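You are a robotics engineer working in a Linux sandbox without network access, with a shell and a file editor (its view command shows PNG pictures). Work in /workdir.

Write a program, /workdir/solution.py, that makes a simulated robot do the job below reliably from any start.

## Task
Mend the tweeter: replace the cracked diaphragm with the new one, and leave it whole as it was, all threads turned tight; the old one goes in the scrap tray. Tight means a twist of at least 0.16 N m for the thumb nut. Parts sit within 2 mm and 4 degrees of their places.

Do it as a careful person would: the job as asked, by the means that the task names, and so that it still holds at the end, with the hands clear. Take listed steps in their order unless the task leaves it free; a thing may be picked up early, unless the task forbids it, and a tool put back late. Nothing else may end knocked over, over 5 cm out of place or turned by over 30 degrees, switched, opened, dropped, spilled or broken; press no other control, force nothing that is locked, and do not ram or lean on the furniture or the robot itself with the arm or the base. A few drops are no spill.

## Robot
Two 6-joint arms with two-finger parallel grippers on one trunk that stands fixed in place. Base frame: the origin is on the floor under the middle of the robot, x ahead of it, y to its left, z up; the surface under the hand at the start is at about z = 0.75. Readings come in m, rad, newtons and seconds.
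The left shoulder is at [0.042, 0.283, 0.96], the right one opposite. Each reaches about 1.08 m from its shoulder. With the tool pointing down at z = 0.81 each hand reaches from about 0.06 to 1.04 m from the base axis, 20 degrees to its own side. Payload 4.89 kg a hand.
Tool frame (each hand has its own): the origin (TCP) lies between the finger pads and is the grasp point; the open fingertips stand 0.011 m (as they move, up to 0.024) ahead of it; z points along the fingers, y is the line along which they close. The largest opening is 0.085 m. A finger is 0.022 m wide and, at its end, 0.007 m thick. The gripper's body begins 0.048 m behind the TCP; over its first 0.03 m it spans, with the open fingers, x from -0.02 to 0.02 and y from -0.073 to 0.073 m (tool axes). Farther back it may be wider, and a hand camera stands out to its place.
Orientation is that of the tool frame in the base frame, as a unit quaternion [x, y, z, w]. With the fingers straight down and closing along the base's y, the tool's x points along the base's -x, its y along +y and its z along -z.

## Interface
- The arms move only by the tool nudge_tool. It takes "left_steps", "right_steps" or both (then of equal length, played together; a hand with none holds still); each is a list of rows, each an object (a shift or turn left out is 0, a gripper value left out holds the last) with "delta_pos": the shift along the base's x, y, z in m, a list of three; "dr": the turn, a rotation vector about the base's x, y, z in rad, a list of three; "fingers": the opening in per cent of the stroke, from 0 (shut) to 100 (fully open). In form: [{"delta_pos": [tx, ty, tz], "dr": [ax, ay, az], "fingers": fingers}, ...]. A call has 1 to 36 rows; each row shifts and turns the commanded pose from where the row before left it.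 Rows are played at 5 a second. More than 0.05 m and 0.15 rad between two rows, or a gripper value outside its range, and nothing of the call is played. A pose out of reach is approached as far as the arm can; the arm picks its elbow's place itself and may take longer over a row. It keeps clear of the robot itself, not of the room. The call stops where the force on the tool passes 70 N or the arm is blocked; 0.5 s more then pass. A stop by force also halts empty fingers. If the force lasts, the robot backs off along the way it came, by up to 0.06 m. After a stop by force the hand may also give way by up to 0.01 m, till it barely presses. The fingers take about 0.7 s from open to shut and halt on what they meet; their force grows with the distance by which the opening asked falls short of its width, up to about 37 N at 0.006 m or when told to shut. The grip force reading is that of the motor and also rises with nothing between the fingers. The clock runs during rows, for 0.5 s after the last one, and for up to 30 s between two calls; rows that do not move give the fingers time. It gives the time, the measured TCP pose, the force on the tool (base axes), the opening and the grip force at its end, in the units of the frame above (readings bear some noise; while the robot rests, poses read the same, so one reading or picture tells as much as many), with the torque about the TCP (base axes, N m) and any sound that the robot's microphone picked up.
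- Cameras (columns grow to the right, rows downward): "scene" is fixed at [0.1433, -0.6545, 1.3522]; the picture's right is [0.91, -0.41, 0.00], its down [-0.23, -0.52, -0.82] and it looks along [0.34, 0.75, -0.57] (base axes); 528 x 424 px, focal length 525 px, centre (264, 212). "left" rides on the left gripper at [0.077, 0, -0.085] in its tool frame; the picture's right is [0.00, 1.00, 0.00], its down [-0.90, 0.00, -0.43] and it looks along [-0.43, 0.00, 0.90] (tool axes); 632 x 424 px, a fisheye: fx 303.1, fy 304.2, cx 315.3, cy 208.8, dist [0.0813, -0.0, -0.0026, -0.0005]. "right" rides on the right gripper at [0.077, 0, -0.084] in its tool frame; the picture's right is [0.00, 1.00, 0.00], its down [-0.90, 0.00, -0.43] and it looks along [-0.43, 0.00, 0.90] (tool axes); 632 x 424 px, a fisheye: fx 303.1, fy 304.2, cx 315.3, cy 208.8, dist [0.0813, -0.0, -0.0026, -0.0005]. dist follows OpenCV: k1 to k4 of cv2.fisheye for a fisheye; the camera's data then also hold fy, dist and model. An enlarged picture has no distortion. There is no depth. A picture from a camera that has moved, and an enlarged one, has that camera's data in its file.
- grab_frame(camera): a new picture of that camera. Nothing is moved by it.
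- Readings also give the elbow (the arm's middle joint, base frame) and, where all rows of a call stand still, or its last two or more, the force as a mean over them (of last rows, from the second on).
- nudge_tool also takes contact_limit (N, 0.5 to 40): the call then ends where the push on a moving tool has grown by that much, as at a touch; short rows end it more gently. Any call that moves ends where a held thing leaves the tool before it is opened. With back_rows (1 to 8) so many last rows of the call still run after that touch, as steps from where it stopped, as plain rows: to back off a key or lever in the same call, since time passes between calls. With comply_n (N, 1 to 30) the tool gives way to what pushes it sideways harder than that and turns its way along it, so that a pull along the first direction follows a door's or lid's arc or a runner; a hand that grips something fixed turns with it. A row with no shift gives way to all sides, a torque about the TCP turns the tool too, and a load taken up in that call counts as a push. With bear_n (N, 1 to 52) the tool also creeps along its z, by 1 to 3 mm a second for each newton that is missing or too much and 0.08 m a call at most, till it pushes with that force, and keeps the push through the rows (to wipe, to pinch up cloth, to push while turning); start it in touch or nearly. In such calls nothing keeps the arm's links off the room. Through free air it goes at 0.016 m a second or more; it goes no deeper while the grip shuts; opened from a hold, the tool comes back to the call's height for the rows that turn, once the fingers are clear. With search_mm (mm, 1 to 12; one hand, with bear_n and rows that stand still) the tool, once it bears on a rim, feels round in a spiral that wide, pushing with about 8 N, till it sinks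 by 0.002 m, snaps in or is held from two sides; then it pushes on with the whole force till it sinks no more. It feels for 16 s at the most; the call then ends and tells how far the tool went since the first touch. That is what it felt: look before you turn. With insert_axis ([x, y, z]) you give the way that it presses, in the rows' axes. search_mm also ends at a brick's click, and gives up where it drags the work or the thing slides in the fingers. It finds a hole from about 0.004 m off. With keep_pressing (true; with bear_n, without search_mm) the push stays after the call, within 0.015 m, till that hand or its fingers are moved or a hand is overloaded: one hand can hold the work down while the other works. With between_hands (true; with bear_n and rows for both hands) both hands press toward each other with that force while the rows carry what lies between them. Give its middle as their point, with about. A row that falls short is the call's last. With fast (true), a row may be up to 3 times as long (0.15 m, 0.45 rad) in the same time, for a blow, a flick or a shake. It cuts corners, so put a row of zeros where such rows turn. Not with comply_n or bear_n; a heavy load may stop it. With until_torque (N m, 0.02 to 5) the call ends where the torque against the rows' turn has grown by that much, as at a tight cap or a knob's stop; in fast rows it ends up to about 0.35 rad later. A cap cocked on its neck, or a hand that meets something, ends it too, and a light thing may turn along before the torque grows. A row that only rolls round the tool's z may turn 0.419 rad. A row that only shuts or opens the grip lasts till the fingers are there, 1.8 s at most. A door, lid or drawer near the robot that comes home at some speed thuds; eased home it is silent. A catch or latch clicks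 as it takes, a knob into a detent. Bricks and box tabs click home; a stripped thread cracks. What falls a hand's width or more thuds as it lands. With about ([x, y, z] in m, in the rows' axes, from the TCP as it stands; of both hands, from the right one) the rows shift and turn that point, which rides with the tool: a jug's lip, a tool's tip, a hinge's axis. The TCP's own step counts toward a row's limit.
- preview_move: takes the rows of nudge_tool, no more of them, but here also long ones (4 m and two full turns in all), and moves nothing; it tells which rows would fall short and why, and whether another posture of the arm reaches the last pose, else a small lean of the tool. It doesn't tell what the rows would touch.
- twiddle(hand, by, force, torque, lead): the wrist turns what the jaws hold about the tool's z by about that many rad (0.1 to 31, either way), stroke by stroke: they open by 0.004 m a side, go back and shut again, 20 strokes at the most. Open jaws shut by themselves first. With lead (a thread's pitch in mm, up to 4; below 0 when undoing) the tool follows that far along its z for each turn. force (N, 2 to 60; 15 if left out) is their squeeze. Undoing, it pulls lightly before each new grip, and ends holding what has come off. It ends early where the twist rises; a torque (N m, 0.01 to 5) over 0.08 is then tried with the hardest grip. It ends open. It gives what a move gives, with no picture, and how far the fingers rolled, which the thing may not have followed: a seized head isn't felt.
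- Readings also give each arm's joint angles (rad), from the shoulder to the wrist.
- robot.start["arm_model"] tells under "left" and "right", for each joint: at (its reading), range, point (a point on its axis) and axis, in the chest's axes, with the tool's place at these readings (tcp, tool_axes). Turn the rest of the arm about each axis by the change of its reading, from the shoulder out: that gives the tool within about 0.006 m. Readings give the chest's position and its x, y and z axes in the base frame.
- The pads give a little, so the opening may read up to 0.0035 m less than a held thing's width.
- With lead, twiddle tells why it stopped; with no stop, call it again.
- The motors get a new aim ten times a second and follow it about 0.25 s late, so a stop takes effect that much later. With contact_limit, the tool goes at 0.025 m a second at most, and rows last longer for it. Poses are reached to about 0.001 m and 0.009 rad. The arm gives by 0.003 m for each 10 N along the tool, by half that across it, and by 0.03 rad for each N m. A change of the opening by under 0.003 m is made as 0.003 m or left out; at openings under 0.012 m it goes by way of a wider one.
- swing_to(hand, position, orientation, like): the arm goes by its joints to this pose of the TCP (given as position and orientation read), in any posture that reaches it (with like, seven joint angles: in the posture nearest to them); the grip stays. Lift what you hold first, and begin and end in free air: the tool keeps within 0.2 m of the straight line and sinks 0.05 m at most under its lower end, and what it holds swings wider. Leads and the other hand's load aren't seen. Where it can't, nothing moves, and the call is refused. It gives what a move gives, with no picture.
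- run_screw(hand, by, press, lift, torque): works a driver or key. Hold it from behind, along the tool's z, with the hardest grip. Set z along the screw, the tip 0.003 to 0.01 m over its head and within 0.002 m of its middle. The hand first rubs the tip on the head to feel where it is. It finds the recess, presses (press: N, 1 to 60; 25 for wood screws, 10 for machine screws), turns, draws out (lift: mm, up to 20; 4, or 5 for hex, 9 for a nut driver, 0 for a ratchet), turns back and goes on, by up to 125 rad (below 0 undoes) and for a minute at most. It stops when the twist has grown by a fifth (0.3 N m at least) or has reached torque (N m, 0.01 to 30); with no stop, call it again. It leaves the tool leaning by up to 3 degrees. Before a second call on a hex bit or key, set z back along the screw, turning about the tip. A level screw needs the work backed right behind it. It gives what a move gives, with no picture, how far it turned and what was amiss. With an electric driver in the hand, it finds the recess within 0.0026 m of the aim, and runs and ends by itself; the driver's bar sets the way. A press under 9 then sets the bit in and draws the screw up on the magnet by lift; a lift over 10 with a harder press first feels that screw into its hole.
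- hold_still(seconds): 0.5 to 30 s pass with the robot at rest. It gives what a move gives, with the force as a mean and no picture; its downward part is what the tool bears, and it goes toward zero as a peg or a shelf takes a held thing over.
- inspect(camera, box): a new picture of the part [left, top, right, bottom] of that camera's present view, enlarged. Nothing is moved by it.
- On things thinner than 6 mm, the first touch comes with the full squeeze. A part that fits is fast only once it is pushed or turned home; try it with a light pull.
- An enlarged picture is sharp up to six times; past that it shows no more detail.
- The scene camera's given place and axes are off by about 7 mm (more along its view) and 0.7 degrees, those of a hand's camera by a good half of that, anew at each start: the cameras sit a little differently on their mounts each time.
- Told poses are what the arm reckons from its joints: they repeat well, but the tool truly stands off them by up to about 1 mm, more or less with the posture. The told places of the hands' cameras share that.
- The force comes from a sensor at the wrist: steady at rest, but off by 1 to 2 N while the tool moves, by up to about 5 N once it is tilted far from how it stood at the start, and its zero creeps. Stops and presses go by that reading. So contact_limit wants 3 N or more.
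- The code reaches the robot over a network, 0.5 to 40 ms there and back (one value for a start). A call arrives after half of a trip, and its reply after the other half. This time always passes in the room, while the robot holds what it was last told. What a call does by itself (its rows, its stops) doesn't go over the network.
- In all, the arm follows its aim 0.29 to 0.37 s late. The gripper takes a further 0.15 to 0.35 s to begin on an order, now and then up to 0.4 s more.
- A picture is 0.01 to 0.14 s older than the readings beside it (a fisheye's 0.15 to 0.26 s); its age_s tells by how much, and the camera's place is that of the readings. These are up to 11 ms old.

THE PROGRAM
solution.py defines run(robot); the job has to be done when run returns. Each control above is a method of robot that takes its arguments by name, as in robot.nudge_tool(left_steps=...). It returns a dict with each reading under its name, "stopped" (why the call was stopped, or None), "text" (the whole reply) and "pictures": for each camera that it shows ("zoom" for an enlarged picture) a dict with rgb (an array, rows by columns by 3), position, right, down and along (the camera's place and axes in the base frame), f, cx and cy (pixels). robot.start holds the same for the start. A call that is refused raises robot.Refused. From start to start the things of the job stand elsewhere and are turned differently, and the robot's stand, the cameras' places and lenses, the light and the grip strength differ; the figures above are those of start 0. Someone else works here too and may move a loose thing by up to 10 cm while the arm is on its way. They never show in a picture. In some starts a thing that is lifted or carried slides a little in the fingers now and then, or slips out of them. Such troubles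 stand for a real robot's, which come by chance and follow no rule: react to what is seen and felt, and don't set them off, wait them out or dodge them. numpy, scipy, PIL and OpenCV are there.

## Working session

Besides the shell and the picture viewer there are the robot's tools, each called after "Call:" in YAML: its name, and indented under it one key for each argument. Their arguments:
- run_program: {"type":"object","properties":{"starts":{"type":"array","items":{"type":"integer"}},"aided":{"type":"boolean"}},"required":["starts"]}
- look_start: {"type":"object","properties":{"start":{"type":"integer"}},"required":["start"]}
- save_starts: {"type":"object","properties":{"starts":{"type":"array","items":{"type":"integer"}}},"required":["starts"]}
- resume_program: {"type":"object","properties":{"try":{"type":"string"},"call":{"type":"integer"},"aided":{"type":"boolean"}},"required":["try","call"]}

Start 0 reads:
t: 0.0
left_position: [0.6851, 0.2007, 1.0124]
left_orientation: [0.001, 1.0, 0.001, -0.002]
left_contact_force: [0.0, 0.0, 0.0]
left_wrist_torque: [0.0, 0.0, 0.0]
left_finger_gap: 0.0851
left_gripper_force: 0.1
left_joint angles: [0.134, 0.41, 0.0, 1.407, 1.812, 1.573, 0.133]
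left_elbow: [0.2271, 0.3901, 1.3499]
right_position: [0.5936, -0.242, 1.0254]
right_orientation: [0.0, 1.0, 0.0, 0.0]
right_contact_force: [0.0, 0.0, 0.0]
right_wrist_torque: [0.0, 0.0, 0.0]
right_finger_gap: 0.0851
right_gripper_force: 0.0
right_joint angles: [0.082, 0.168, 0.0, 1.693, 1.861, 1.571, 0.082]
right_elbow: [0.1301, -0.4071, 1.3791]
chest position: [-0.0002, -0.0001, 0.9601]
chest axes: [[1.0, -0.0004, 0.0], [0.0004, 1.0, 0.0], [0.0, 0.0, 1.0]]
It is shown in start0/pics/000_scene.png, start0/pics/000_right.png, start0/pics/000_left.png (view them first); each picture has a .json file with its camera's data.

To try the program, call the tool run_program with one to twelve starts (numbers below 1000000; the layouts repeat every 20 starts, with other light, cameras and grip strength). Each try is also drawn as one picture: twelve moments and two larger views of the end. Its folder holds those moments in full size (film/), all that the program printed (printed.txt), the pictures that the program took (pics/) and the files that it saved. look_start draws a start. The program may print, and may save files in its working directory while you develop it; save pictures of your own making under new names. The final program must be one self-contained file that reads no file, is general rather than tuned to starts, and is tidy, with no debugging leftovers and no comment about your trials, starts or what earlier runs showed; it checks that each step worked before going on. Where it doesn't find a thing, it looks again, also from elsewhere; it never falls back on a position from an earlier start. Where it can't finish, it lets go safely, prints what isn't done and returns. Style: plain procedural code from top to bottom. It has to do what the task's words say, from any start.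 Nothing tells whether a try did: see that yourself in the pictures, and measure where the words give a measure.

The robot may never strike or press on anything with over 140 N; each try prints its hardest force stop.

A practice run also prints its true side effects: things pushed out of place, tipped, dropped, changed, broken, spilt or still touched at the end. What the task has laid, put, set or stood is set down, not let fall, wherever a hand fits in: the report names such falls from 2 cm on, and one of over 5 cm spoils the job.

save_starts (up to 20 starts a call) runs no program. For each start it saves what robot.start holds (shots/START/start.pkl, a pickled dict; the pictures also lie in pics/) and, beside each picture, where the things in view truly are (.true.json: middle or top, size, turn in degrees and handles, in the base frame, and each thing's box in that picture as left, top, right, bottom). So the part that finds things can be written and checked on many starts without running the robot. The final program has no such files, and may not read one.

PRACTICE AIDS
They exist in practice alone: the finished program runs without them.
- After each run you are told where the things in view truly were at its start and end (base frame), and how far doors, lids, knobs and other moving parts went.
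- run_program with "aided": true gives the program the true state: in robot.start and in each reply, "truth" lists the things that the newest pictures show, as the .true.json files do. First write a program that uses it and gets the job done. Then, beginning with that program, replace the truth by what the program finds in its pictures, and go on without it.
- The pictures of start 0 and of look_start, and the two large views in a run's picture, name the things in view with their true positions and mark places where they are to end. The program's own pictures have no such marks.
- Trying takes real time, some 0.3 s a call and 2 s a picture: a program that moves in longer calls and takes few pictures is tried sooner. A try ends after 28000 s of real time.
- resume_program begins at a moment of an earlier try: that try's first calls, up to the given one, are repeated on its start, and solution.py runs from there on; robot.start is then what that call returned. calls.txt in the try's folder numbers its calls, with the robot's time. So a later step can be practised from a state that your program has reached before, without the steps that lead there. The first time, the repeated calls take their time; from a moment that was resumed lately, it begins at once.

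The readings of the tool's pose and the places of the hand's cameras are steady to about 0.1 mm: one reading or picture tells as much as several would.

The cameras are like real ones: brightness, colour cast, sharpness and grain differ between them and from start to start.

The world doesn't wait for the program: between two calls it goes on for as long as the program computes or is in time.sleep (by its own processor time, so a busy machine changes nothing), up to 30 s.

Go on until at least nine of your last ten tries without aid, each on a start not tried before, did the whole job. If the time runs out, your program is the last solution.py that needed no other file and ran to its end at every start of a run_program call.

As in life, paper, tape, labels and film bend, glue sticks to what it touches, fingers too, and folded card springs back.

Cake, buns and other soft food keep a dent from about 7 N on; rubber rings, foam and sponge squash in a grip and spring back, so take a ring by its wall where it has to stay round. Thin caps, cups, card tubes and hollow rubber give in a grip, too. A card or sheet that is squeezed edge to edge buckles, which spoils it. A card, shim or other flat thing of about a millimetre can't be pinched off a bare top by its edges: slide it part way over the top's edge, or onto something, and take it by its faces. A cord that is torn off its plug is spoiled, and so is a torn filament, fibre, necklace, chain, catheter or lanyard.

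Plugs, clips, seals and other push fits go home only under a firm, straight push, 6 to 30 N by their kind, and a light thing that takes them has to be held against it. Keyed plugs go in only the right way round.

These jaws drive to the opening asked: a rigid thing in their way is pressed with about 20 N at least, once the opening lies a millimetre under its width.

```bash
cd /workdir; ls -laR . | head -50; nproc; free -g; python3 -c "import cv2, numpy, scipy; print(cv2.__version__, numpy.__version__, scipy.__version__)"; for f in start0/pics/*.json; do echo $f; cat $f; echo; done
```

```text
.:
total 16
drwxr-xr-x  4 agent agent 4096 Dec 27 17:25 .
drwxr-xr-x 22 root  root  4096 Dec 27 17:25 ..
drwxr-xr-x  2 agent agent 4096 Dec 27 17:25 pics
drwxr-xr-x  3 agent agent 4096 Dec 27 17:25 start0

./pics:
total 8
drwxr-xr-x 2 agent agent 4096 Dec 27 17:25 .
drwxr-xr-x 4 agent agent 4096 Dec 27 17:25 ..

./start0:
total 12
drwxr-xr-x 3 agent agent 4096 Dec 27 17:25 .
drwxr-xr-x 4 agent agent 4096 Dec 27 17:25 ..
drwxr-xr-x 2 agent agent 4096 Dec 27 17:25 pics

./start0/pics:
total 1208
drwxr-xr-x 2 agent agent   4096 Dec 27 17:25 .
drwxr-xr-x 3 agent agent   4096 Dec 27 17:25 ..
-rw-r--r-- 1 agent agent    269 Jan  1  1970 000_left.json
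-rw-r--r-- 1 agent agent 408408 Jan  1  1970 000_left.png
-rw-r--r-- 1 agent agent    270 Jan  1  1970 000_right.json
-rw-r--r-- 1 agent agent 385142 Jan  1  1970 000_right.png
-rw-r--r-- 1 agent agent    199 Jan  1  1970 000_scene.json
-rw-r--r-- 1 agent agent 414325 Jan  1  1970 000_scene.png
2
               total        used        free      shared  buff/cache   available
Mem:               3           0           3           0           0           3
Swap:              0           0           0
4.12.0 2.3.5 1.16.1
start0/pics/000_left.json
{"position": [0.609, 0.2011, 1.0975], "right": [0.0002, 1.0, 0.0033], "down": [0.9048, -0.0015, 0.4258], "along": [0.4258, 0.0029, -0.9048], "f": 303.1, "cx": 315.3, "cy": 208.8, "fy": 304.2, "dist": [0.0813, -0.0, -0.0026, -0.0005], "model": "fisheye", "age_s": 0.221}
start0/pics/000_right.json
{"position": [0.5172, -0.242, 1.1102], "right": [-0.0013, 1.0, 0.0011], "down": [0.9031, 0.0007, 0.4294], "along": [0.4294, 0.0015, -0.9031], "f": 303.1, "cx": 315.3, "cy": 208.8, "fy": 304.2, "dist": [0.0813, -0.0, -0.0026, -0.0005], "model": "fisheye", "age_s": 0.237}
start0/pics/000_scene.json
{"position": [0.1433, -0.6545, 1.3522], "right": [0.9106, -0.4133, 0.0], "down": [-0.2347, -0.5171, -0.8231], "along": [0.3402, 0.7495, -0.5679], "f": 525.3, "cx": 264.0, "cy": 212.0, "age_s": 0.117}
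```

View /workdir/start0/pics/000_scene.png

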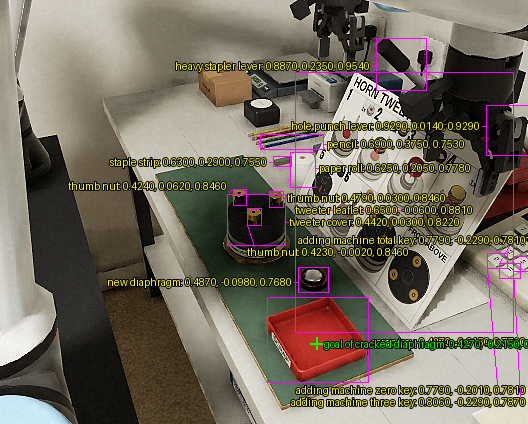

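View /workdir/start0/pics/000_right.png

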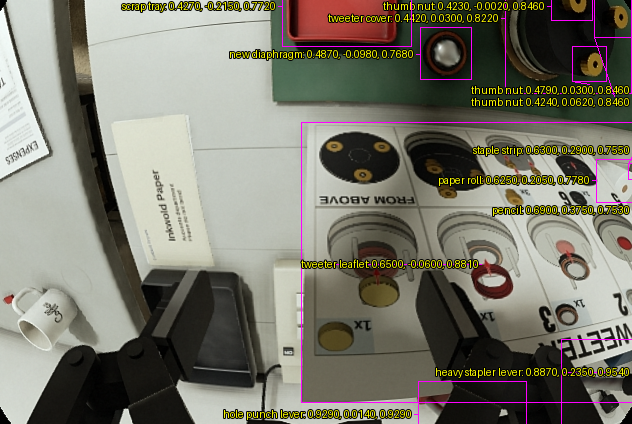

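View /workdir/start0/pics/000_left.png

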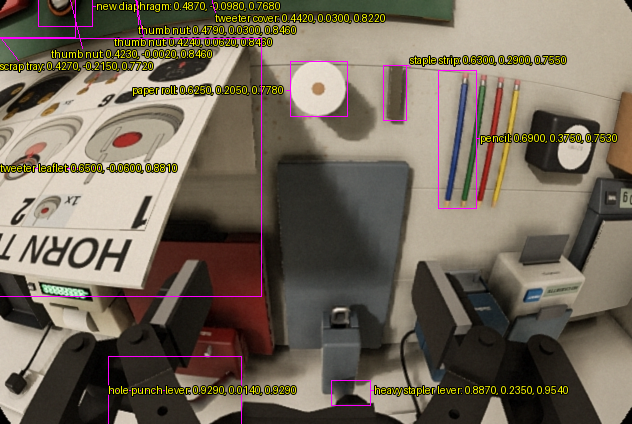

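Call:
save_starts:
  starts: [0,1,2,3,4,5,6,7,8,9,10,11,12,13,14,15,16,17,18,19]

```text
shots/0: start.pkl, pics/000_scene.true.json, pics/000_right.true.json, pics/000_left.true.json
shots/1: start.pkl, pics/000_scene.true.json, pics/000_right.true.json, pics/000_left.true.json
shots/2: start.pkl, pics/000_scene.true.json, pics/000_right.true.json, pics/000_left.true.json
shots/3: start.pkl, pics/000_scene.true.json, pics/000_right.true.json, pics/000_left.true.json
shots/4: start.pkl, pics/000_scene.true.json, pics/000_right.true.json, pics/000_left.true.json
shots/5: start.pkl, pics/000_scene.true.json, pics/000_right.true.json, pics/000_left.true.json
shots/6: start.pkl, pics/000_scene.true.json, pics/000_right.true.json, pics/000_left.true.json
shots/7: start.pkl, pics/000_scene.true.json, pics/000_right.true.json, pics/000_left.true.json
shots/8: start.pkl, pics/000_scene.true.json, pics/000_right.true.json, pics/000_left.true.json
shots/9: start.pkl, pics/000_scene.true.json, pics/000_right.true.json, pics/000_left.true.json
shots/10: start.pkl, pics/000_scene.true.json, pics/000_right.true.json, pics/000_left.true.json
shots/11: start.pkl, pics/000_scene.true.json, pics/000_right.true.json, pics/000_left.true.json
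shots/12: start.pkl, pics/000_scene.true.json, pics/000_right.true.json, pics/000_left.true.json
shots/13: start.pkl, pics/000_scene.true.json, pics/000_right.true.json, pics/000_left.true.json
shots/14: start.pkl, pics/000_scene.true.json, pics/000_right.true.json, pics/000_left.true.json
shots/15: start.pkl, pics/000_scene.true.json, pics/000_right.true.json, pics/000_left.true.json
shots/16: start.pkl, pics/000_scene.true.json, pics/000_right.true.json, pics/000_left.true.json
shots/17: start.pkl, pics/000_scene.true.json, pics/000_right.true.json, pics/000_left.true.json
shots/18: start.pkl, pics/000_scene.true.json, pics/000_right.true.json, pics/000_left.true.json
shots/19: start.pkl, pics/000_scene.true.json, pics/000_right.true.json, pics/000_left.true.json
```

Call:
look_start:
  start: 1

```text
t: 0.0
left_position: [0.5716, 0.3161, 1.0339]
left_orientation: [0.001, 1.0, 0.0, 0.001]
left_contact_force: [0.0, 0.0, 0.0]
left_wrist_torque: [0.0, 0.0, 0.0]
left_finger_gap: 0.085
left_gripper_force: 0.0
left_joint angles: [-0.059, 0.065, 0.0, 1.787, 1.854, 1.571, -0.059]
left_elbow: [0.0879, 0.4149, 1.3839]
right_position: [0.5335, -0.1714, 1.1084]
right_orientation: [0.001, 1.0, 0.001, 0.001]
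right_contact_force: [0.0, 0.0, 0.0]
right_wrist_torque: [0.0, 0.0, 0.0]
right_finger_gap: 0.085
right_gripper_force: 0.1
right_joint angles: [0.23, 0.063, 0.0, 1.593, 1.658, 1.571, 0.23]
right_elbow: [0.0838, -0.4069, 1.384]
chest position: [0.0002, -0.0001, 0.96]
chest axes: [[1.0, -0.0004, 0.0], [0.0004, 1.0, 0.0], [0.0, 0.0, 1.0]]
pictures: runs/002_start1/pics/000_scene.png, runs/002_start1/pics/000_right.png, runs/002_start1/pics/000_left.png
```

```bash
cd /workdir; ls; ls shots/0 shots/0/pics; cat shots/0/pics/000_scene.true.json | python3 -c "
import json,sys
d=json.load(sys.stdin)
print(type(d))
print(json.dumps(d)[:6000])
"
```

```text
pics
runs
shots
start0
shots/0:
pics
start.pkl

shots/0/pics:
000_left.json
000_left.png
000_left.true.json
000_right.json
000_right.png
000_right.true.json
000_scene.json
000_scene.png
000_scene.true.json
<class 'dict'>
{"time_s": 0.0, "things": [{"name": "new diaphragm", "centre": [0.487, -0.098, 0.768], "size": [0.05, 0.05, 0.017], "yaw": -90.0, "tilt": 0, "foot_top_z": [0.76, 0.777], "box": [298, 267, 328, 292]}, {"name": "tweeter cover", "centre": [0.442, 0.03, 0.822], "size": [0.1, 0.1, 0.049], "yaw": -90.0, "tilt": 0, "foot_top_z": [0.798, 0.847], "box": [227, 194, 285, 245]}, {"name": "thumb nut", "centre": [0.479, 0.03, 0.846], "size": [0.023, 0.023, 0.021], "yaw": -90.0, "tilt": 0, "foot_top_z": [0.836, 0.857], "box": [269, 191, 283, 207]}, {"name": "thumb nut", "centre": [0.424, 0.062, 0.846], "size": [0.023, 0.023, 0.021], "yaw": -90.0, "tilt": 0, "foot_top_z": [0.836, 0.857], "box": [233, 189, 246, 205]}, {"name": "thumb nut", "centre": [0.423, -0.002, 0.846], "size": [0.023, 0.023, 0.021], "yaw": -90.0, "tilt": 0, "foot_top_z": [0.836, 0.857], "box": [247, 208, 261, 225]}, {"name": "scrap tray", "top": [0.427, -0.215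, 0.764], "size": [0.104, 0.104], "yaw": -90.0}, {"name": "heavy stapler lever", "centre": [0.887, 0.235, 0.954], "handles": [[0.84, 0.235, 1.01]], "moves": "turns", "axis": [0.0, -1.0, 0.0], "pivot": [1.0, 0.235, 0.855], "now": -0.0, "shut_open": [0.0, 32.0], "box": [376, 38, 426, 90]}, {"name": "paper roll", "centre": [0.625, 0.205, 0.778], "size": [0.052, 0.052, 0.057], "yaw": 180.0, "tilt": 0, "foot_top_z": [0.75, 0.807], "box": [290, 152, 315, 187]}, {"name": "tweeter leaflet", "centre": [0.65, -0.06, 0.881], "size": [0.38, 0.157, 0.261], "yaw": -90.0, "tilt": 0, "foot_top_z": [0.75, 1.011], "box": [295, 72, 513, 332]}, {"name": "staple strip", "centre": [0.63, 0.29, 0.755], "size": [0.013, 0.06, 0.011], "yaw": -90.0, "tilt": 0, "foot_top_z": [0.75, 0.761], "box": [273, 156, 291, 166]}, {"name": "adding machine total key", "centre": [0.779, -0.229, 0.781], "handles": [[0.778, -0.229, 0.785]], "moves": "slides", "axis": [0.21, 0.0, -0.98], "now": -0.0, "shut_open": [0.0, 0.003], "box": [499, 263, 520, 278]}, {"name": "adding machine zero key", "centre": [0.779, -0.201, 0.781], "handles": [[0.778, -0.201, 0.785]], "moves": "slides", "axis": [0.21, 0.0, -0.98], "now": -0.0, "shut_open": [0.0, 0.003], "box": [487, 253, 507, 268]}, {"name": "scrap tray", "centre": [0.427, -0.215, 0.772], "size": [0.11, 0.11, 0.024], "yaw": -90.0, "tilt": 0, "foot_top_z": [0.76, 0.784], "box": [267, 297, 368, 382]}, {"name": "pencil", "centre": [0.69, 0.375, 0.753], "size": [0.008, 0.007, 0.176], "yaw": -90.0, "tilt": 90, "foot_top_z": [0.748, 0.758], "box": [260, 134, 323, 149]}, {"name": "hole punch lever", "centre": [0.929, 0.014, 0.929], "handles": [[0.91, 0.015, 0.964]], "moves": "turns", "axis": [0.0, -1.0, 0.0], "pivot": [1.01, 0.015, 0.838], "now": -0.0, "shut_open": [0.0, 34.0],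 "box": [486, 105, 528, 155]}, {"name": "adding machine three key", "centre": [0.806, -0.229, 0.787], "handles": [[0.805, -0.229, 0.791]], "moves": "slides", "axis": [0.21, 0.0, -0.98], "now": -0.0, "shut_open": [0.0, 0.003], "box": [513, 256, 528, 271]}]}
```

View /workdir/runs/002_start1/pics/000_scene.png

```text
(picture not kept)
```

```bash
cd /workdir; cat > tab.py <<'E'
import json,pickle,numpy as np,cv2
ims=[]
for s in range(20):
    th={}
    for c in ['scene','left','right']:
        d=json.load(open(f'shots/{s}/pics/000_{c}.true.json'))
        for t in d['things']:
            if any(k in t['name'] for k in ['diaph','tweeter','nut','scrap','gasket','felt','ring']) and 'centre' in t:
                th[(t['name'],tuple(t['centre']))]=t
    st=pickle.load(open(f'shots/{s}/start.pkl','rb'))
    print(s,'L',st['left_position'],'R',st['right_position'],'cam',st['pictures']['scene']['position'],st['pictures']['scene']['f'])
    print('    ','; '.join(f"{k[0].split()[-1]} {list(k[1])} y{t['yaw']}" for k,t in sorted(th.items())))
    ims.append(st['pictures']['scene']['rgb'])
print(st.keys())
print(st['text'])
print(st['arm_model'])
print({k:(v if k!='rgb' else v.shape) for k,v in st['pictures']['left'].items()})
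for j in range(2):
    m=np.vstack([np.hstack(ims[j*12+i*4:j*12+i*4+4]) for i in range(3 if j==0 else 2)])
    cv2.imwrite(f'pics/all{j}.png',m[:,:,::-1])
E
python3 tab.py
```

```text
0 L [0.6851, 0.2007, 1.0124] R [0.5936, -0.242, 1.0254] cam [ 0.1433 -0.6545  1.3522] 525.3
     diaphragm [0.487, -0.098, 0.768] y-90.0; tray [0.427, -0.215, 0.772] y-90.0; nut [0.423, -0.002, 0.846] y-90.0; nut [0.424, 0.062, 0.846] y-90.0; nut [0.479, 0.03, 0.846] y-90.0; cover [0.442, 0.03, 0.822] y-90.0; leaflet [0.65, -0.06, 0.881] y-90.0
1 L [0.5716, 0.3161, 1.0339] R [0.5335, -0.1714, 1.1084] cam [-0.0271 -0.9133  1.5054] 582.5
     diaphragm [0.387, -0.048, 0.768] y-90.0; nut [0.324, 0.048, 0.846] y-90.0; nut [0.324, 0.112, 0.846] y-90.0; nut [0.379, 0.08, 0.846] y-90.0; cover [0.342, 0.08, 0.822] y-90.0; leaflet [0.553, -0.001, 0.881] y-88.0
2 L [0.6159, 0.3685, 1.0716] R [0.5739, -0.2506, 1.0464] cam [ 0.0331 -0.3077  1.6444] 582.5
     diaphragm [0.437, -0.048, 0.768] y-90.0; nut [0.374, 0.048, 0.846] y-90.0; nut [0.374, 0.112, 0.846] y-90.0; nut [0.429, 0.08, 0.846] y-90.0; cover [0.392, 0.08, 0.822] y-90.0; leaflet [0.612, -0.02, 0.881] y-90.0
3 L [0.5316, 0.4207, 1.0422] R [0.5583, -0.0481, 1.0154] cam [ 0.2346 -0.2714  1.569 ] 454.2
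     diaphragm [0.487, 0.052, 0.768] y-90.0; tray [0.427, -0.065, 0.772] y-90.0; nut [0.424, 0.148, 0.846] y-90.0; nut [0.424, 0.212, 0.846] y-90.0; nut [0.479, 0.18, 0.846] y-90.0; cover [0.442, 0.18, 0.822] y-90.0; leaflet [0.66, 0.097, 0.881] y-88.0; magnet [0.442, 0.18, 0.804] y-90.0
4 L [0.5881, 0.3816, 1.1205] R [0.6098, -0.0863, 1.0124] cam [ 0.1779 -0.3305  1.568 ] 503.3
     diaphragm [0.487, 0.052, 0.768] y-90.0; tray [0.427, -0.065, 0.772] y-90.0; nut [0.424, 0.148, 0.846] y-90.0; nut [0.424, 0.212, 0.846] y-90.0; nut [0.479, 0.18, 0.846] y-90.0; cover [0.442, 0.18, 0.822] y-90.0; leaflet [0.655, 0.092, 0.881] y-91.0
5 L [0.6292, 0.3315, 1.0815] R [0.544, -0.1358, 1.0951] cam [-0.0073 -0.5238  1.3479] 526.3
     diaphragm [0.437, 0.002, 0.768] y-90.0; tray [0.377, -0.115, 0.772] y-90.0; nut [0.374, 0.098, 0.846] y-90.0; nut [0.374, 0.162, 0.846] y-90.0; nut [0.429, 0.13, 0.846] y-90.0; cover [0.392, 0.13, 0.822] y-90.0; leaflet [0.596, 0.043, 0.881] y-90.0
6 L [0.5104, 0.5156, 1.104] R [0.5595, -0.0295, 1.0196] cam [-0.0466  0.7602  1.4631] 457.9
     diaphragm [0.387, 0.052, 0.768] y-90.0; tray [0.327, -0.065, 0.772] y-90.0; nut [0.324, 0.148, 0.846] y-90.0; nut [0.324, 0.212, 0.846] y-90.0; nut [0.379, 0.18, 0.846] y-90.0; cover [0.342, 0.18, 0.822] y-90.0; leaflet [0.551, 0.088, 0.881] y-90.0
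7 L [0.6101, 0.42, 1.0952] R [0.5512, -0.1041, 1.0972] cam [0.0348 0.7099 1.5087] 445.8
     diaphragm [0.387, 0.002, 0.768] y-90.0; nut [0.324, 0.098, 0.846] y-90.0; nut [0.324, 0.162, 0.846] y-90.0; nut [0.379, 0.13, 0.846] y-90.0; cover [0.342, 0.13, 0.822] y-90.0; leaflet [0.55, 0.04, 0.881] y-90.0
8 L [0.6, 0.4867, 1.1198] R [0.5769, -0.1495, 1.0621] cam [0.0419 0.7594 1.5445] 459.5
     diaphragm [0.387, 0.002, 0.768] y-90.0; nut [0.324, 0.098, 0.846] y-90.0; nut [0.324, 0.162, 0.846] y-90.0; nut [0.379, 0.13, 0.846] y-90.0; cover [0.342, 0.13, 0.822] y-90.0; leaflet [0.565, 0.033, 0.881] y-90.0
9 L [0.5014, 0.4201, 1.0238] R [0.5389, -0.1535, 1.0415] cam [0.0585 0.7626 1.3984] 582.5
     diaphragm [0.387, 0.002, 0.768] y-90.0; nut [0.324, 0.098, 0.846] y-90.0; nut [0.324, 0.162, 0.846] y-90.0; nut [0.379, 0.13, 0.846] y-90.0; cover [0.342, 0.13, 0.822] y-90.0; leaflet [0.545, 0.026, 0.881] y-90.0
10 L [0.6399, 0.4888, 1.0868] R [0.6377, -0.1851, 1.0505] cam [ 0.0816 -0.5809  1.3997] 451.2
     diaphragm [0.387, 0.002, 0.768] y-90.0; nut [0.324, 0.098, 0.846] y-90.0; nut [0.324, 0.162, 0.846] y-90.0; nut [0.379, 0.13, 0.846] y-90.0; cover [0.342, 0.13, 0.822] y-90.0
11 L [0.6021, 0.3926, 1.0191] R [0.547, -0.1226, 1.0341] cam [ 0.1054 -0.574   1.35  ] 522.7
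     diaphragm [0.387, 0.002, 0.768] y-90.0; nut [0.324, 0.098, 0.846] y-90.0; nut [0.324, 0.162, 0.846] y-90.0; nut [0.379, 0.13, 0.846] y-90.0; cover [0.342, 0.13, 0.822] y-90.0; leaflet [0.551, -0.018, 0.881] y-93.0
12 L [0.6622, 0.246, 1.0109] R [0.5731, -0.248, 1.0766] cam [ 0.1259 -0.6303  1.4564] 582.5
     diaphragm [0.387, -0.098, 0.768] y-90.0; nut [0.323, -0.002, 0.846] y-90.0; nut [0.324, 0.062, 0.846] y-90.0; nut [0.379, 0.03, 0.846] y-90.0; cover [0.342, 0.03, 0.822] y-90.0; leaflet [0.559, -0.072, 0.881] y-89.0
13 L [0.536, 0.4158, 1.0481] R [0.472, -0.0484, 1.1082] cam [ 0.0653 -0.556   1.3527] 504.0
     diaphragm [0.387, 0.002, 0.768] y-90.0; nut [0.324, 0.098, 0.846] y-90.0; nut [0.324, 0.162, 0.846] y-90.0; nut [0.379, 0.13, 0.846] y-90.0; cover [0.342, 0.13, 0.822] y-90.0; leaflet [0.563, -0.005, 0.881] y-89.0
14 L [0.5007, 0.3565, 1.0364] R [0.4718, -0.0496, 1.1111] cam [ 0.0738 -0.3612  1.5579] 582.5
     diaphragm [0.387, 0.002, 0.768] y-90.0; nut [0.324, 0.098, 0.846] y-90.0; nut [0.324, 0.162, 0.846] y-90.0; nut [0.379, 0.13, 0.846] y-90.0; cover [0.342, 0.13, 0.822] y-90.0; leaflet [0.548, 0.011, 0.881] y-90.0; magnet [0.342, 0.13, 0.804] y-90.0
15 L [0.4321, 0.4151, 1.1074] R [0.4723, -0.0377, 1.1017] cam [-0.1001  0.6116  1.4689] 582.5
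     diaphragm [0.387, 0.052, 0.768] y-90.0; tray [0.327, -0.065, 0.772] y-90.0; nut [0.324, 0.148, 0.846] y-90.0; nut [0.324, 0.212, 0.846] y-90.0; nut [0.379, 0.18, 0.846] y-90.0; cover [0.342, 0.18, 0.822] y-90.0; leaflet [0.55, 0.09, 0.881] y-90.0; magnet [0.342, 0.18, 0.804] y-90.0
16 L [0.411, 0.4991, 1.0658] R [0.5599, -0.0011, 1.0551] cam [-0.0448  0.7677  1.3398] 582.5
     diaphragm [0.437, 0.102, 0.768] y-90.0; tray [0.377, -0.015, 0.772] y-90.0; nut [0.374, 0.198, 0.846] y-90.0; nut [0.374, 0.262, 0.846] y-90.0; nut [0.429, 0.23, 0.846] y-90.0; cover [0.392, 0.23, 0.822] y-90.0; leaflet [0.606, 0.148, 0.881] y-90.0; magnet [0.392, 0.23, 0.804] y-90.0
17 L [0.6069, 0.2596, 1.0397] R [0.5805, -0.2278, 1.0125] cam [0.179  0.6209 1.3934] 534.8
     diaphragm [0.487, -0.048, 0.768] y-90.0; tray [0.427, -0.165, 0.772] y-90.0; nut [0.424, 0.048, 0.846] y-90.0; nut [0.424, 0.112, 0.846] y-90.0; nut [0.479, 0.08, 0.846] y-90.0; cover [0.442, 0.08, 0.822] y-90.0; leaflet [0.661, -0.002, 0.881] y-91.0
18 L [0.6187, 0.5189, 1.1009] R [0.4714, -0.0535, 1.1159] cam [0.1343 0.8138 1.4873] 543.8
     diaphragm [0.487, 0.102, 0.768] y-90.0; tray [0.427, -0.015, 0.772] y-90.0; nut [0.424, 0.198, 0.846] y-90.0; nut [0.424, 0.262, 0.846] y-90.0; nut [0.479, 0.23, 0.846] y-90.0; cover [0.442, 0.23, 0.822] y-90.0; leaflet [0.657, 0.133, 0.881] y-92.0
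19 L [0.5185, 0.2126, 1.0241] R [0.5582, -0.2356, 1.0189] cam [-0.0021  0.5612  1.3701] 582.5
     diaphragm [0.387, -0.048, 0.768] y-90.0; nut [0.324, 0.048, 0.846] y-90.0; nut [0.324, 0.112, 0.846] y-90.0; nut [0.379, 0.08, 0.846] y-90.0; cover [0.342, 0.08, 0.822] y-90.0; leaflet [0.552, -0.046, 0.881] y-93.0; magnet [0.342, 0.08, 0.804] y-90.0
dict_keys(['stopped', 'text', 't', 'left_position', 'left_orientation', 'left_contact_force', 'left_wrist_torque', 'left_finger_gap', 'left_gripper_force', 'left_joint angles', 'left_elbow', 'right_position', 'right_orientation', 'right_contact_force', 'right_wrist_torque', 'right_finger_gap', 'right_gripper_force', 'right_joint angles', 'right_elbow', 'chest position', 'chest axes', 'pictures', 'arm_model'])
t: 0.0
left_position: [0.5185, 0.2126, 1.0241]
left_orientation: [0.0, 1.0, 0.0, 0.0]
left_contact_force: [0.0, 0.0, 0.0]
left_wrist_torque: [0.0, 0.0, 0.0]
left_finger_gap: 0.0853
left_gripper_force: 0.0
left_joint angles: [0.155, 0.026, 0.0, 1.852, 1.878, 1.571, 0.155]
left_elbow: [0.0701, 0.4109, 1.385]
right_position: [0.5582, -0.2356, 1.0189]
right_orientation: [0.0, 1.0, 0.0, -0.001]
right_contact_force: [0.0, 0.0, 0.0]
right_wrist_torque: [0.0, 0.0, 0.0]
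right_finger_gap: 0.0853
right_gripper_force: 0.0
right_joint angles: [0.099, 0.098, 0.0, 1.789, 1.887, 1.571, 0.099]
right_elbow: [0.1011, -0.4091, 1.3829]
chest position: [-0.0001, -0.0, 0.96]
chest axes: [[1.0, -0.0004, 0.0], [0.0004, 1.0, 0.0], [0.0, 0.0, 1.0]]
{'left': {'at': [0.15464, 0.02705, 0.0, 1.85197, 1.87885, 1.57062, 0.15464], 'range': [[-2.96706, 2.96706], [-1.65806, 1.95477], [0.0, 0.0], [0.03491, 2.86234], [-1.15192, 4.76475], [-2.96706, 2.96706], [-3.05433, 3.05433]], 'point': [[0.06, 0.42, 0.0], [0.0388, 0.2836, 0.0], [0.0388, 0.2836, 0.0], [0.0703, 0.4113, 0.4248], [0.4394, 0.3538, 0.3059], [0.4198, 0.2283, 0.3059], [0.5186, 0.2129, 0.2059]], 'axis': [[0.0, 0.0, -1.0], [0.1539, 0.9881, 0.0], [0.0, 0.0, 0.0], [0.1539, 0.9881, 0.0], [-0.1539, -0.9881, 0.0], [0.9881, -0.1539, -0.0002], [0.0002, 0.0001, 1.0]], 'slides': [False, False, False, False, False, False, False], 'tcp': [0.5186, 0.2129, 0.0639], 'tool_axes': [[-1.0, 0.0, 0.0002], [0.0, 1.0, -0.0001], [-0.0002, -0.0001, -1.0]]}, 'right': {'at': [0.09983, 0.09861, 0.0, 1.78826, 1.88583, 1.57062, 0.09966], 'range': [[-2.96706, 2.96706], [-1.65806, 1.95477], [0.0, 0.0], [0.03491, 2.86234], [-1.15192, 4.76475], [-2.96706, 2.96706], [-3.05433, 3.05433]], 'point': [[0.06, -0.42, 0.0], [0.0463, -0.2827, 0.0], [0.0463, -0.2827, 0.0], [0.1009, -0.4089, 0.4229], [0.4717, -0.3718, 0.3011], [0.459, -0.2454, 0.3011], [0.5584, -0.2354, 0.201]], 'axis': [[0.0, 0.0, 1.0], [-0.0996, 0.995, 0.0], [0.0, 0.0, 0.0], [-0.0996, 0.995, 0.0], [0.0996, -0.995, 0.0], [-0.995, -0.0996, 0.0009], [-0.001, 0.0002, -1.0]], 'slides': [False, False, False, False, False, False, False], 'tcp': [0.5583, -0.2354, 0.059], 'tool_axes': [[-1.0, -0.0001, 0.001], [-0.0001, 1.0, 0.0002], [-0.001, 0.0002, -1.0]]}}
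{'position': array([0.4414, 0.2127, 1.1088]), 'right': array([ 1.e-04,  1.e+00, -8.e-04]), 'down': array([9.024e-01, 3.000e-04, 4.309e-01]), 'along': array([ 4.309e-01, -7.000e-04, -9.024e-01]), 'f': 303.1, 'cx': 315.3, 'cy': 208.8, 'fy': 304.2, 'dist': array([ 0.0813, -0.    , -0.0026, -0.0005]), 'model': 'fisheye', 'age_s': 0.241, 'rgb': (424, 632, 3)}
```

View /workdir/pics/all0.png

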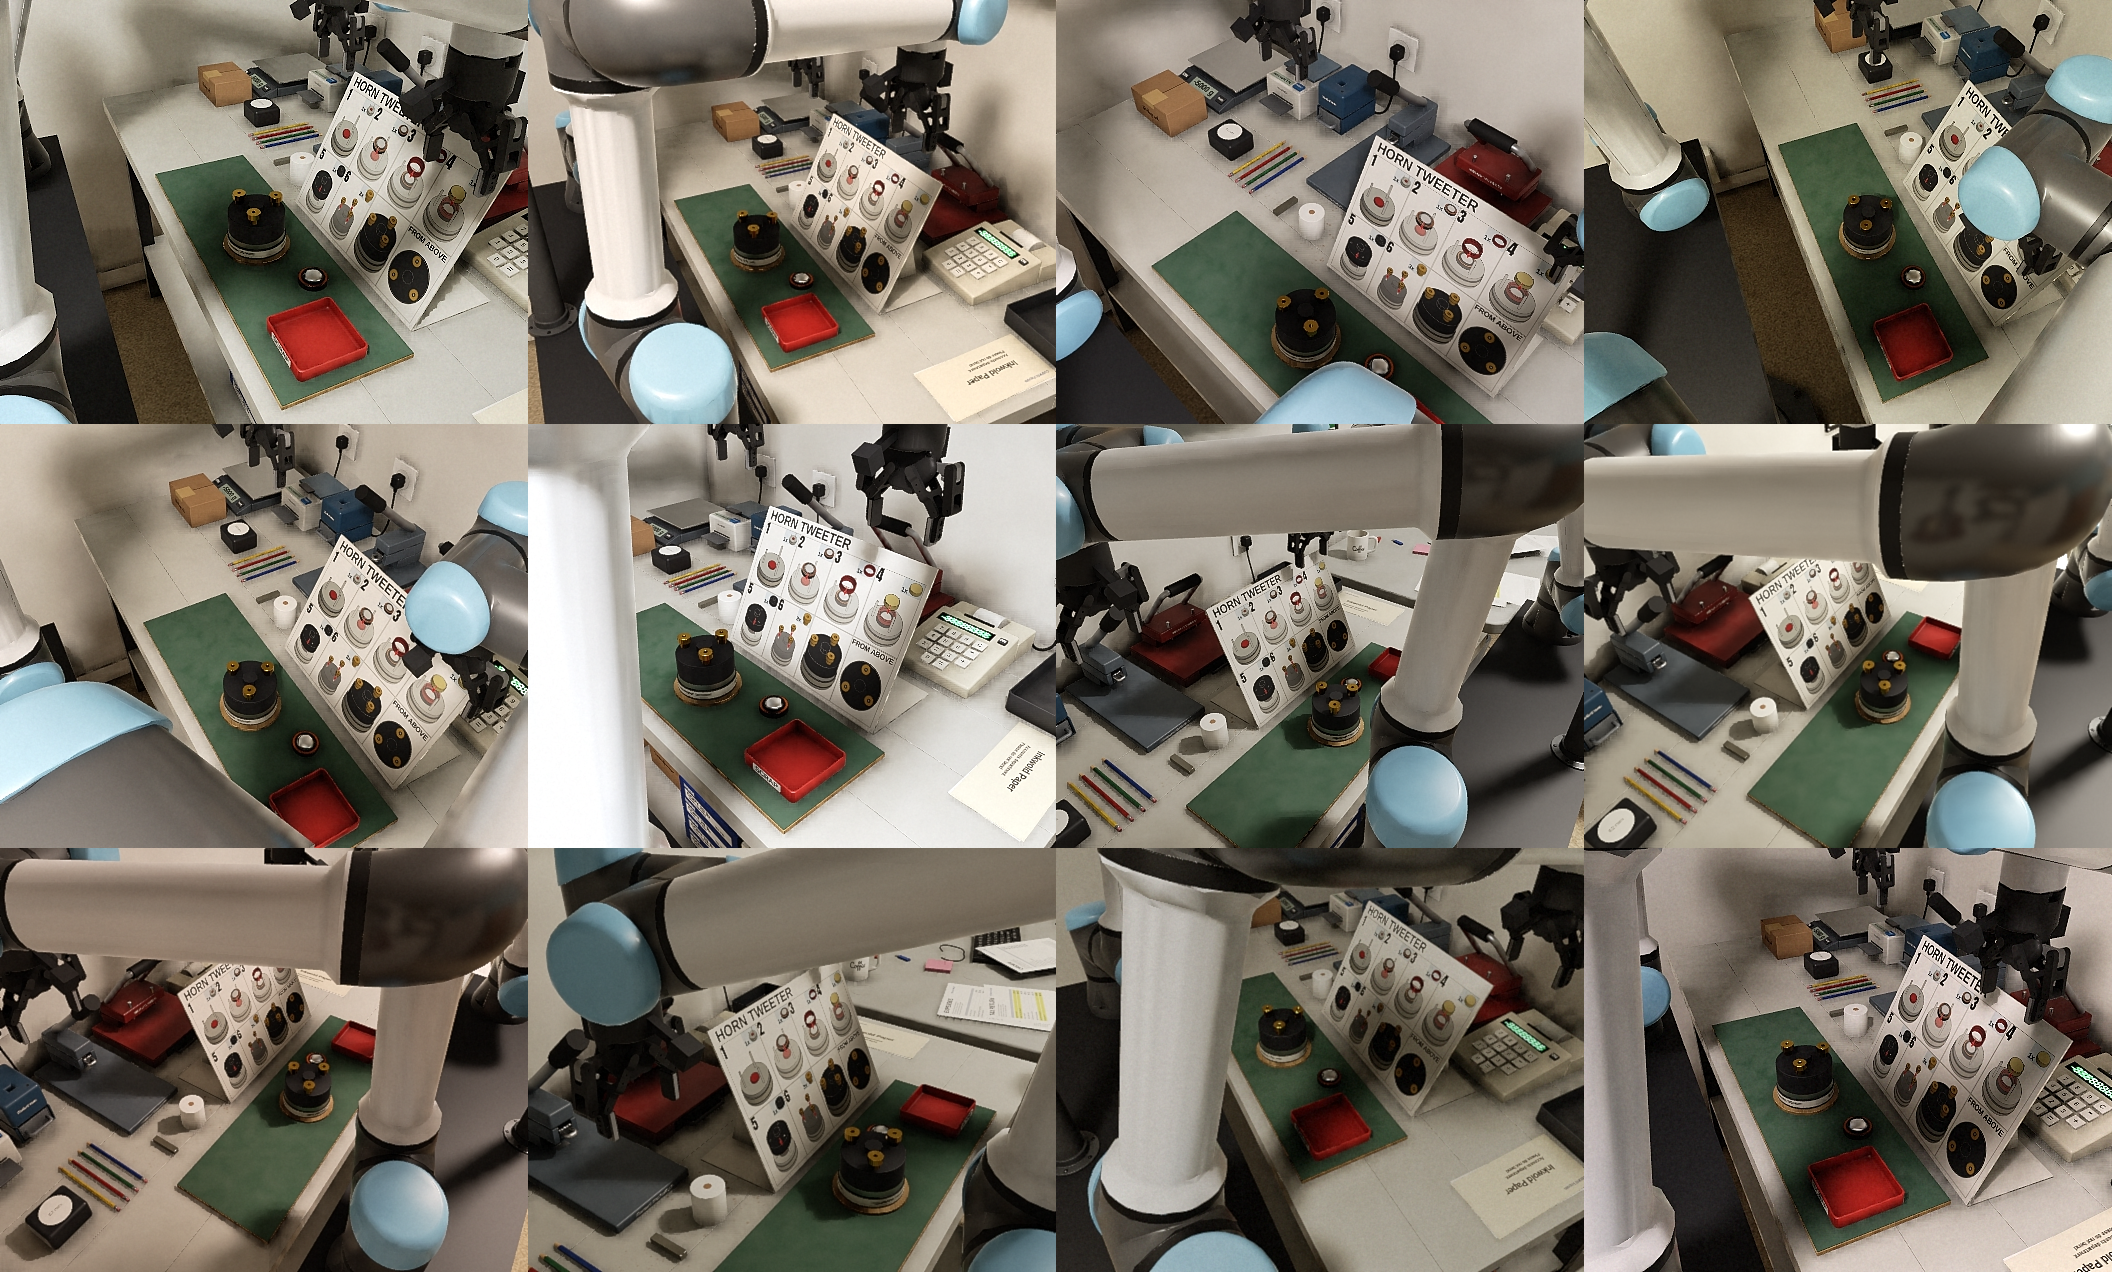

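```bash
cd /workdir; cat > solution.py <<'E'
import numpy as np, cv2, json, pickle
from scipy.spatial.transform import Rotation as Rot

def save(name, p):
    cv2.imwrite(name + '.png', p['rgb'][:, :, ::-1])
    pickle.dump(p, open(name + '.pkl', 'wb'))

def run(robot):
    S = {'r': robot.start}
    def go(hand, pos, R=None, fingers=None, **kw):
        r = S['r']
        p0 = np.array(r[hand + '_position']); R0 = Rot.from_quat(r[hand + '_orientation'])
        d = np.array(pos) - p0
        rv = (R * R0.inv()).as_rotvec() if R is not None else np.zeros(3)
        n = int(max(1, np.ceil(np.linalg.norm(d) / 0.04), np.ceil(np.linalg.norm(rv) / 0.14)))
        rows = [dict(delta_pos=list(d / n), dr=list(rv / n)) for _ in range(n)]
        if fingers is not None:
            for x in rows: x['fingers'] = fingers
        r = robot.nudge_tool(**{hand + '_steps': rows}, **kw)
        S['r'] = r
        print(r['text'])
        return r
    print(json.dumps(robot.start.get('truth'))[:300])
    for i, b in enumerate([[200, 70, 420, 320], [220, 80, 330, 190], [300, 100, 410, 230], [200, 170, 300, 270], [270, 190, 380, 310], [130, 190, 230, 290], [220, 260, 270, 300]]):
        r = robot.inspect(camera='scene', box=b)
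        save(f'z{i}', r['pictures']['zoom'])
    print(r['text'], r.keys(), {k: v for k, v in r['pictures']['zoom'].items() if k != 'rgb'}, r['pictures']['zoom']['rgb'].shape)
    down = Rot.from_quat([0, 1, 0, 0])
    go('left', [0.50, 0.33, 1.08], down)
    r = go('left', [0.36, 0.13, 1.0], down)
    print(r.keys(), r['pictures'].keys())
    r = robot.grab_frame(camera='left'); save('a0', r['pictures']['left'])
    r = go('left', [0.36, 0.13, 0.92], down)
    r = robot.grab_frame(camera='left'); save('a1', r['pictures']['left'])
    r = robot.inspect(camera='left', box=[215, 120, 415, 320]); save('a1z', r['pictures']['zoom'])
    print({k: v for k, v in r['pictures']['zoom'].items() if k != 'rgb'}, r['pictures']['zoom']['rgb'].shape)
    r = go('left', [0.36, 0.002, 0.92], down)
    r = go('left', [0.38, 0.002, 0.86], down)
    r = robot.grab_frame(camera='left'); save('a2', r['pictures']['left'])
    r = robot.inspect(camera='left', box=[240, 170, 390, 320]); save('a2z', r['pictures']['zoom'])
    r = go('left', [0.38, 0.002, 1.0], down)
    tilt = Rot.from_rotvec([0, -0.6, 0]) * down
    r = go('left', [0.42, 0.043, 0.98], tilt)
    r = robot.grab_frame(camera='left'); save('a3', r['pictures']['left'])
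    for i, b in enumerate([[100, 100, 330, 330], [300, 100, 530, 330]]):
        r = robot.inspect(camera='left', box=b); save(f'a3z{i}', r['pictures']['zoom'])
    print(json.dumps(r.get('truth')))
E
```

```text
(no output)
```

Call:
run_program:
  starts: [5]
  aided: true

```text
start 5: the program ran to its end; ended at 11 s after 22 calls; force stops 0; side effects: none; picture: runs/003_start5/film.png
truly, at the start (base frame, m): new diaphragm middle [0.437, 0.002, 0.768], turned -90.0 degrees; tweeter cover middle [0.392, 0.13, 0.822], turned -90.0 degrees; thumb nut middle [0.429, 0.13, 0.846], turned -90.0 degrees; thumb nut middle [0.374, 0.162, 0.846], turned -90.0 degrees; thumb nut middle [0.374, 0.098, 0.846], turned -90.0 degrees; scrap tray top [0.377, -0.115, 0.764], turned -90.0 degrees; heavy stapler lever middle [0.837, 0.335, 0.954], turned to -0.0 degrees (shut 0.0, open 32.0); paper roll middle [0.575, 0.305, 0.778], turned 180.0 degrees; tweeter leaflet middle [0.596, 0.043, 0.881], turned -90.0 degrees; staple strip middle [0.58, 0.39, 0.755], turned -90.0 degrees; pencil middle [0.64, 0.475, 0.753], turned -90.0 degrees; adding machine total key middle [0.729, -0.129, 0.781], slid to -0.0 (shut 0.0, open 0.003); hole punch lever middle [0.879, 0.114, 0.929], turned to -0.0 degrees (shut 0.0, open 34.0); adding machine zero key middle [0.729, -0.101, 0.781], slid to -0.0 (shut 0.0, open 0.003); pencil middle [0.64, 0.499, 0.753], turned -90.0 degrees; scrap tray middle [0.377, -0.115, 0.772], turned -90.0 degrees
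truly, at the end (base frame, m): new diaphragm middle [0.437, 0.002, 0.768], turned -90.0 degrees; tweeter cover middle [0.392, 0.13, 0.822], turned -90.0 degrees; thumb nut middle [0.429, 0.13, 0.846], turned -90.0 degrees; thumb nut middle [0.374, 0.162, 0.846], turned -90.0 degrees; thumb nut middle [0.374, 0.098, 0.846], turned -90.0 degrees; scrap tray top [0.377, -0.115, 0.764], turned -90.0 degrees; tweeter magnet middle [0.392, 0.13, 0.804], turned -90.0 degrees; tweeter leaflet middle [0.596, 0.043, 0.881], turned -90.0 degrees; repair work board middle [0.392, 0.13, 0.758], turned -90.0 degrees; scrap tray middle [0.377, -0.115, 0.772], turned -90.0 degrees; adding machine total key middle [0.729, -0.129, 0.781], slid to -0.0 (shut 0.0, open 0.003); adding machine zero key middle [0.729, -0.101, 0.781], slid to -0.0 (shut 0.0, open 0.003); paper roll middle [0.575, 0.305, 0.778], turned 180.0 degrees; adding machine three key middle [0.756, -0.129, 0.787], slid to -0.0 (shut 0.0, open 0.003); adding machine plus key middle [0.756, -0.157, 0.787], slid to -0.0 (shut 0.0, open 0.003); adding machine two key middle [0.756, -0.101, 0.787], slid to -0.0 (shut 0.0, open 0.003)
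truly, parts that move: heavy stapler lever turns from 0 (shut) to 32 (open) degrees: -0 at the start, -0 to -0 on the way, -0 at the end; adding machine total key slides from 0 (shut) to 3 (open) mm: -0 at the start, -0 to -0 on the way, -0 at the end; hole punch lever turns from 0 (shut) to 34 (open) degrees: -0 at the start, -0 to -0 on the way, -0 at the end; adding machine zero key slides from 0 (shut) to 3 (open) mm: -0 at the start, -0 to -0 on the way, -0 at the end; adding machine three key slides from 0 (shut) to 3 (open) mm: -0 at the start, -0 to -0 on the way, -0 at the end; adding machine plus key slides from 0 (shut) to 3 (open) mm: -0 at the start, -0 to -0 on the way, -0 at the end; adding machine two key slides from 0 (shut) to 3 (open) mm: -0 at the start, -0 to -0 on the way, -0 at the end; adding machine one key slides from 0 (shut) to 3 (open) mm: -0 at the start, -0 to -0 on the way, -0 at the end

[{"name": "new diaphragm", "centre": [0.437, 0.002, 0.768], "size": [0.05, 0.05, 0.017], "yaw": -90.0, "tilt": 0, "foot_top_z": [0.76, 0.777]}, {"name": "tweeter cover", "centre": [0.392, 0.13, 0.822], "size": [0.1, 0.1, 0.049], "yaw": -90.0, "tilt": 0, "foot_top_z": [0.798, 0.847]}, {"name": "thumb nut", "centre": [0.429, 0.13, 0.846], "size": [0.023, 0.023, 0.021], "yaw": -90.0, "tilt": 0, "foot_top_z": [0.836, 0.857]}, {"name": "thumb nut", "centre": [0.374, 0.162, 0.846], "size": [0.023, 0.023, 0.021], "yaw": -90.0, "tilt": 0, "foot_top_z": [0.836, 0.857]}, {"name": "thumb nut", "centre": [0.374, 0.098, 0.846], "size": [0.023, 0.023, 0.021], "yaw": -90.0, "tilt": 0, "foot_top_z": [0.836, 0.857]}, {"name": "scrap tray", "top": [0.377, -0.115, 0.764], "size": [0.104, 0.104], "yaw": -90.0}, {"name": "tweeter magnet", "centre": [0.392, 0.13, 0.804], "size":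 [0.104, 0.104, 0.088], "yaw": -90.0, "tilt": 0, "foot_top_z": [0.76, 0.848]}, {"name": "tweeter leaflet", "centre": [0.596, 0.043, 0.881], "size": [0.38, 0.157, 0.261], "yaw": -90.0, "tilt": 0, "foot_top_z": [0.75, 1.011]}, {"name": "repair work board", "centre": [0.392, 0.13, 0.758], "size": [0.64, 0.21, 0.016], "yaw": -90.0, "tilt": 0, "foot_top_z": [0.75, 0.766]}, {"name": "scrap tray", "centre": [0.377, -0.115, 0.772], "size": [0.11, 0.11, 0.024], "yaw": -90.0, "tilt": 0, "foot_top_z": [0.76, 0.784]}, {"name": "adding machine total key", "centre": [0.729, -0.129, 0.781], "handles": [[0.728, -0.129, 0.785]], "moves": "slides", "axis": [0.21, 0.0, -0.98], "now": -0.0, "shut_open": [0.0, 0.003]}, {"name": "adding machine zero key", "centre": [0.729, -0.101, 0.781], "handles": [[0.728, -0.101, 0.785]], "moves": "slides", "axis": [0.21, 0.0, -0.98], "now": -0.0, "shut_open": [0.0, 0.003]}, {"name": "paper roll", "centre": [0.575, 0.305, 0.778], "size": [0.052, 0.052, 0.057], "yaw": 180.0, "tilt": 0, "foot_top_z": [0.75, 0.807]}, {"name": "adding machine three key", "centre": [0.756, -0.129, 0.787], "handles": [[0.755, -0.129, 0.791]], "moves": "slides", "axis": [0.21, 0.0, -0.98], "now": -0.0, "shut_open": [0.0, 0.003]}, {"name": "adding machine plus key", "centre": [0.756, -0.157, 0.787], "handles": [[0.755, -0.157, 0.791]], "moves": "slides", "axis": [0.21, 0.0, -0.98], "now": -0.0, "shut_open": [0.0, 0.003]}, {"name": "adding machine two key", "centre": [0.756, -0.101, 0.787], "handles": [[0.755, -0.101, 0.791]], "moves": "slides", "axis": [0.21, 0.0, -0.98], "now": -0.0, "shut_open": [0.0, 0.003]}]
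```

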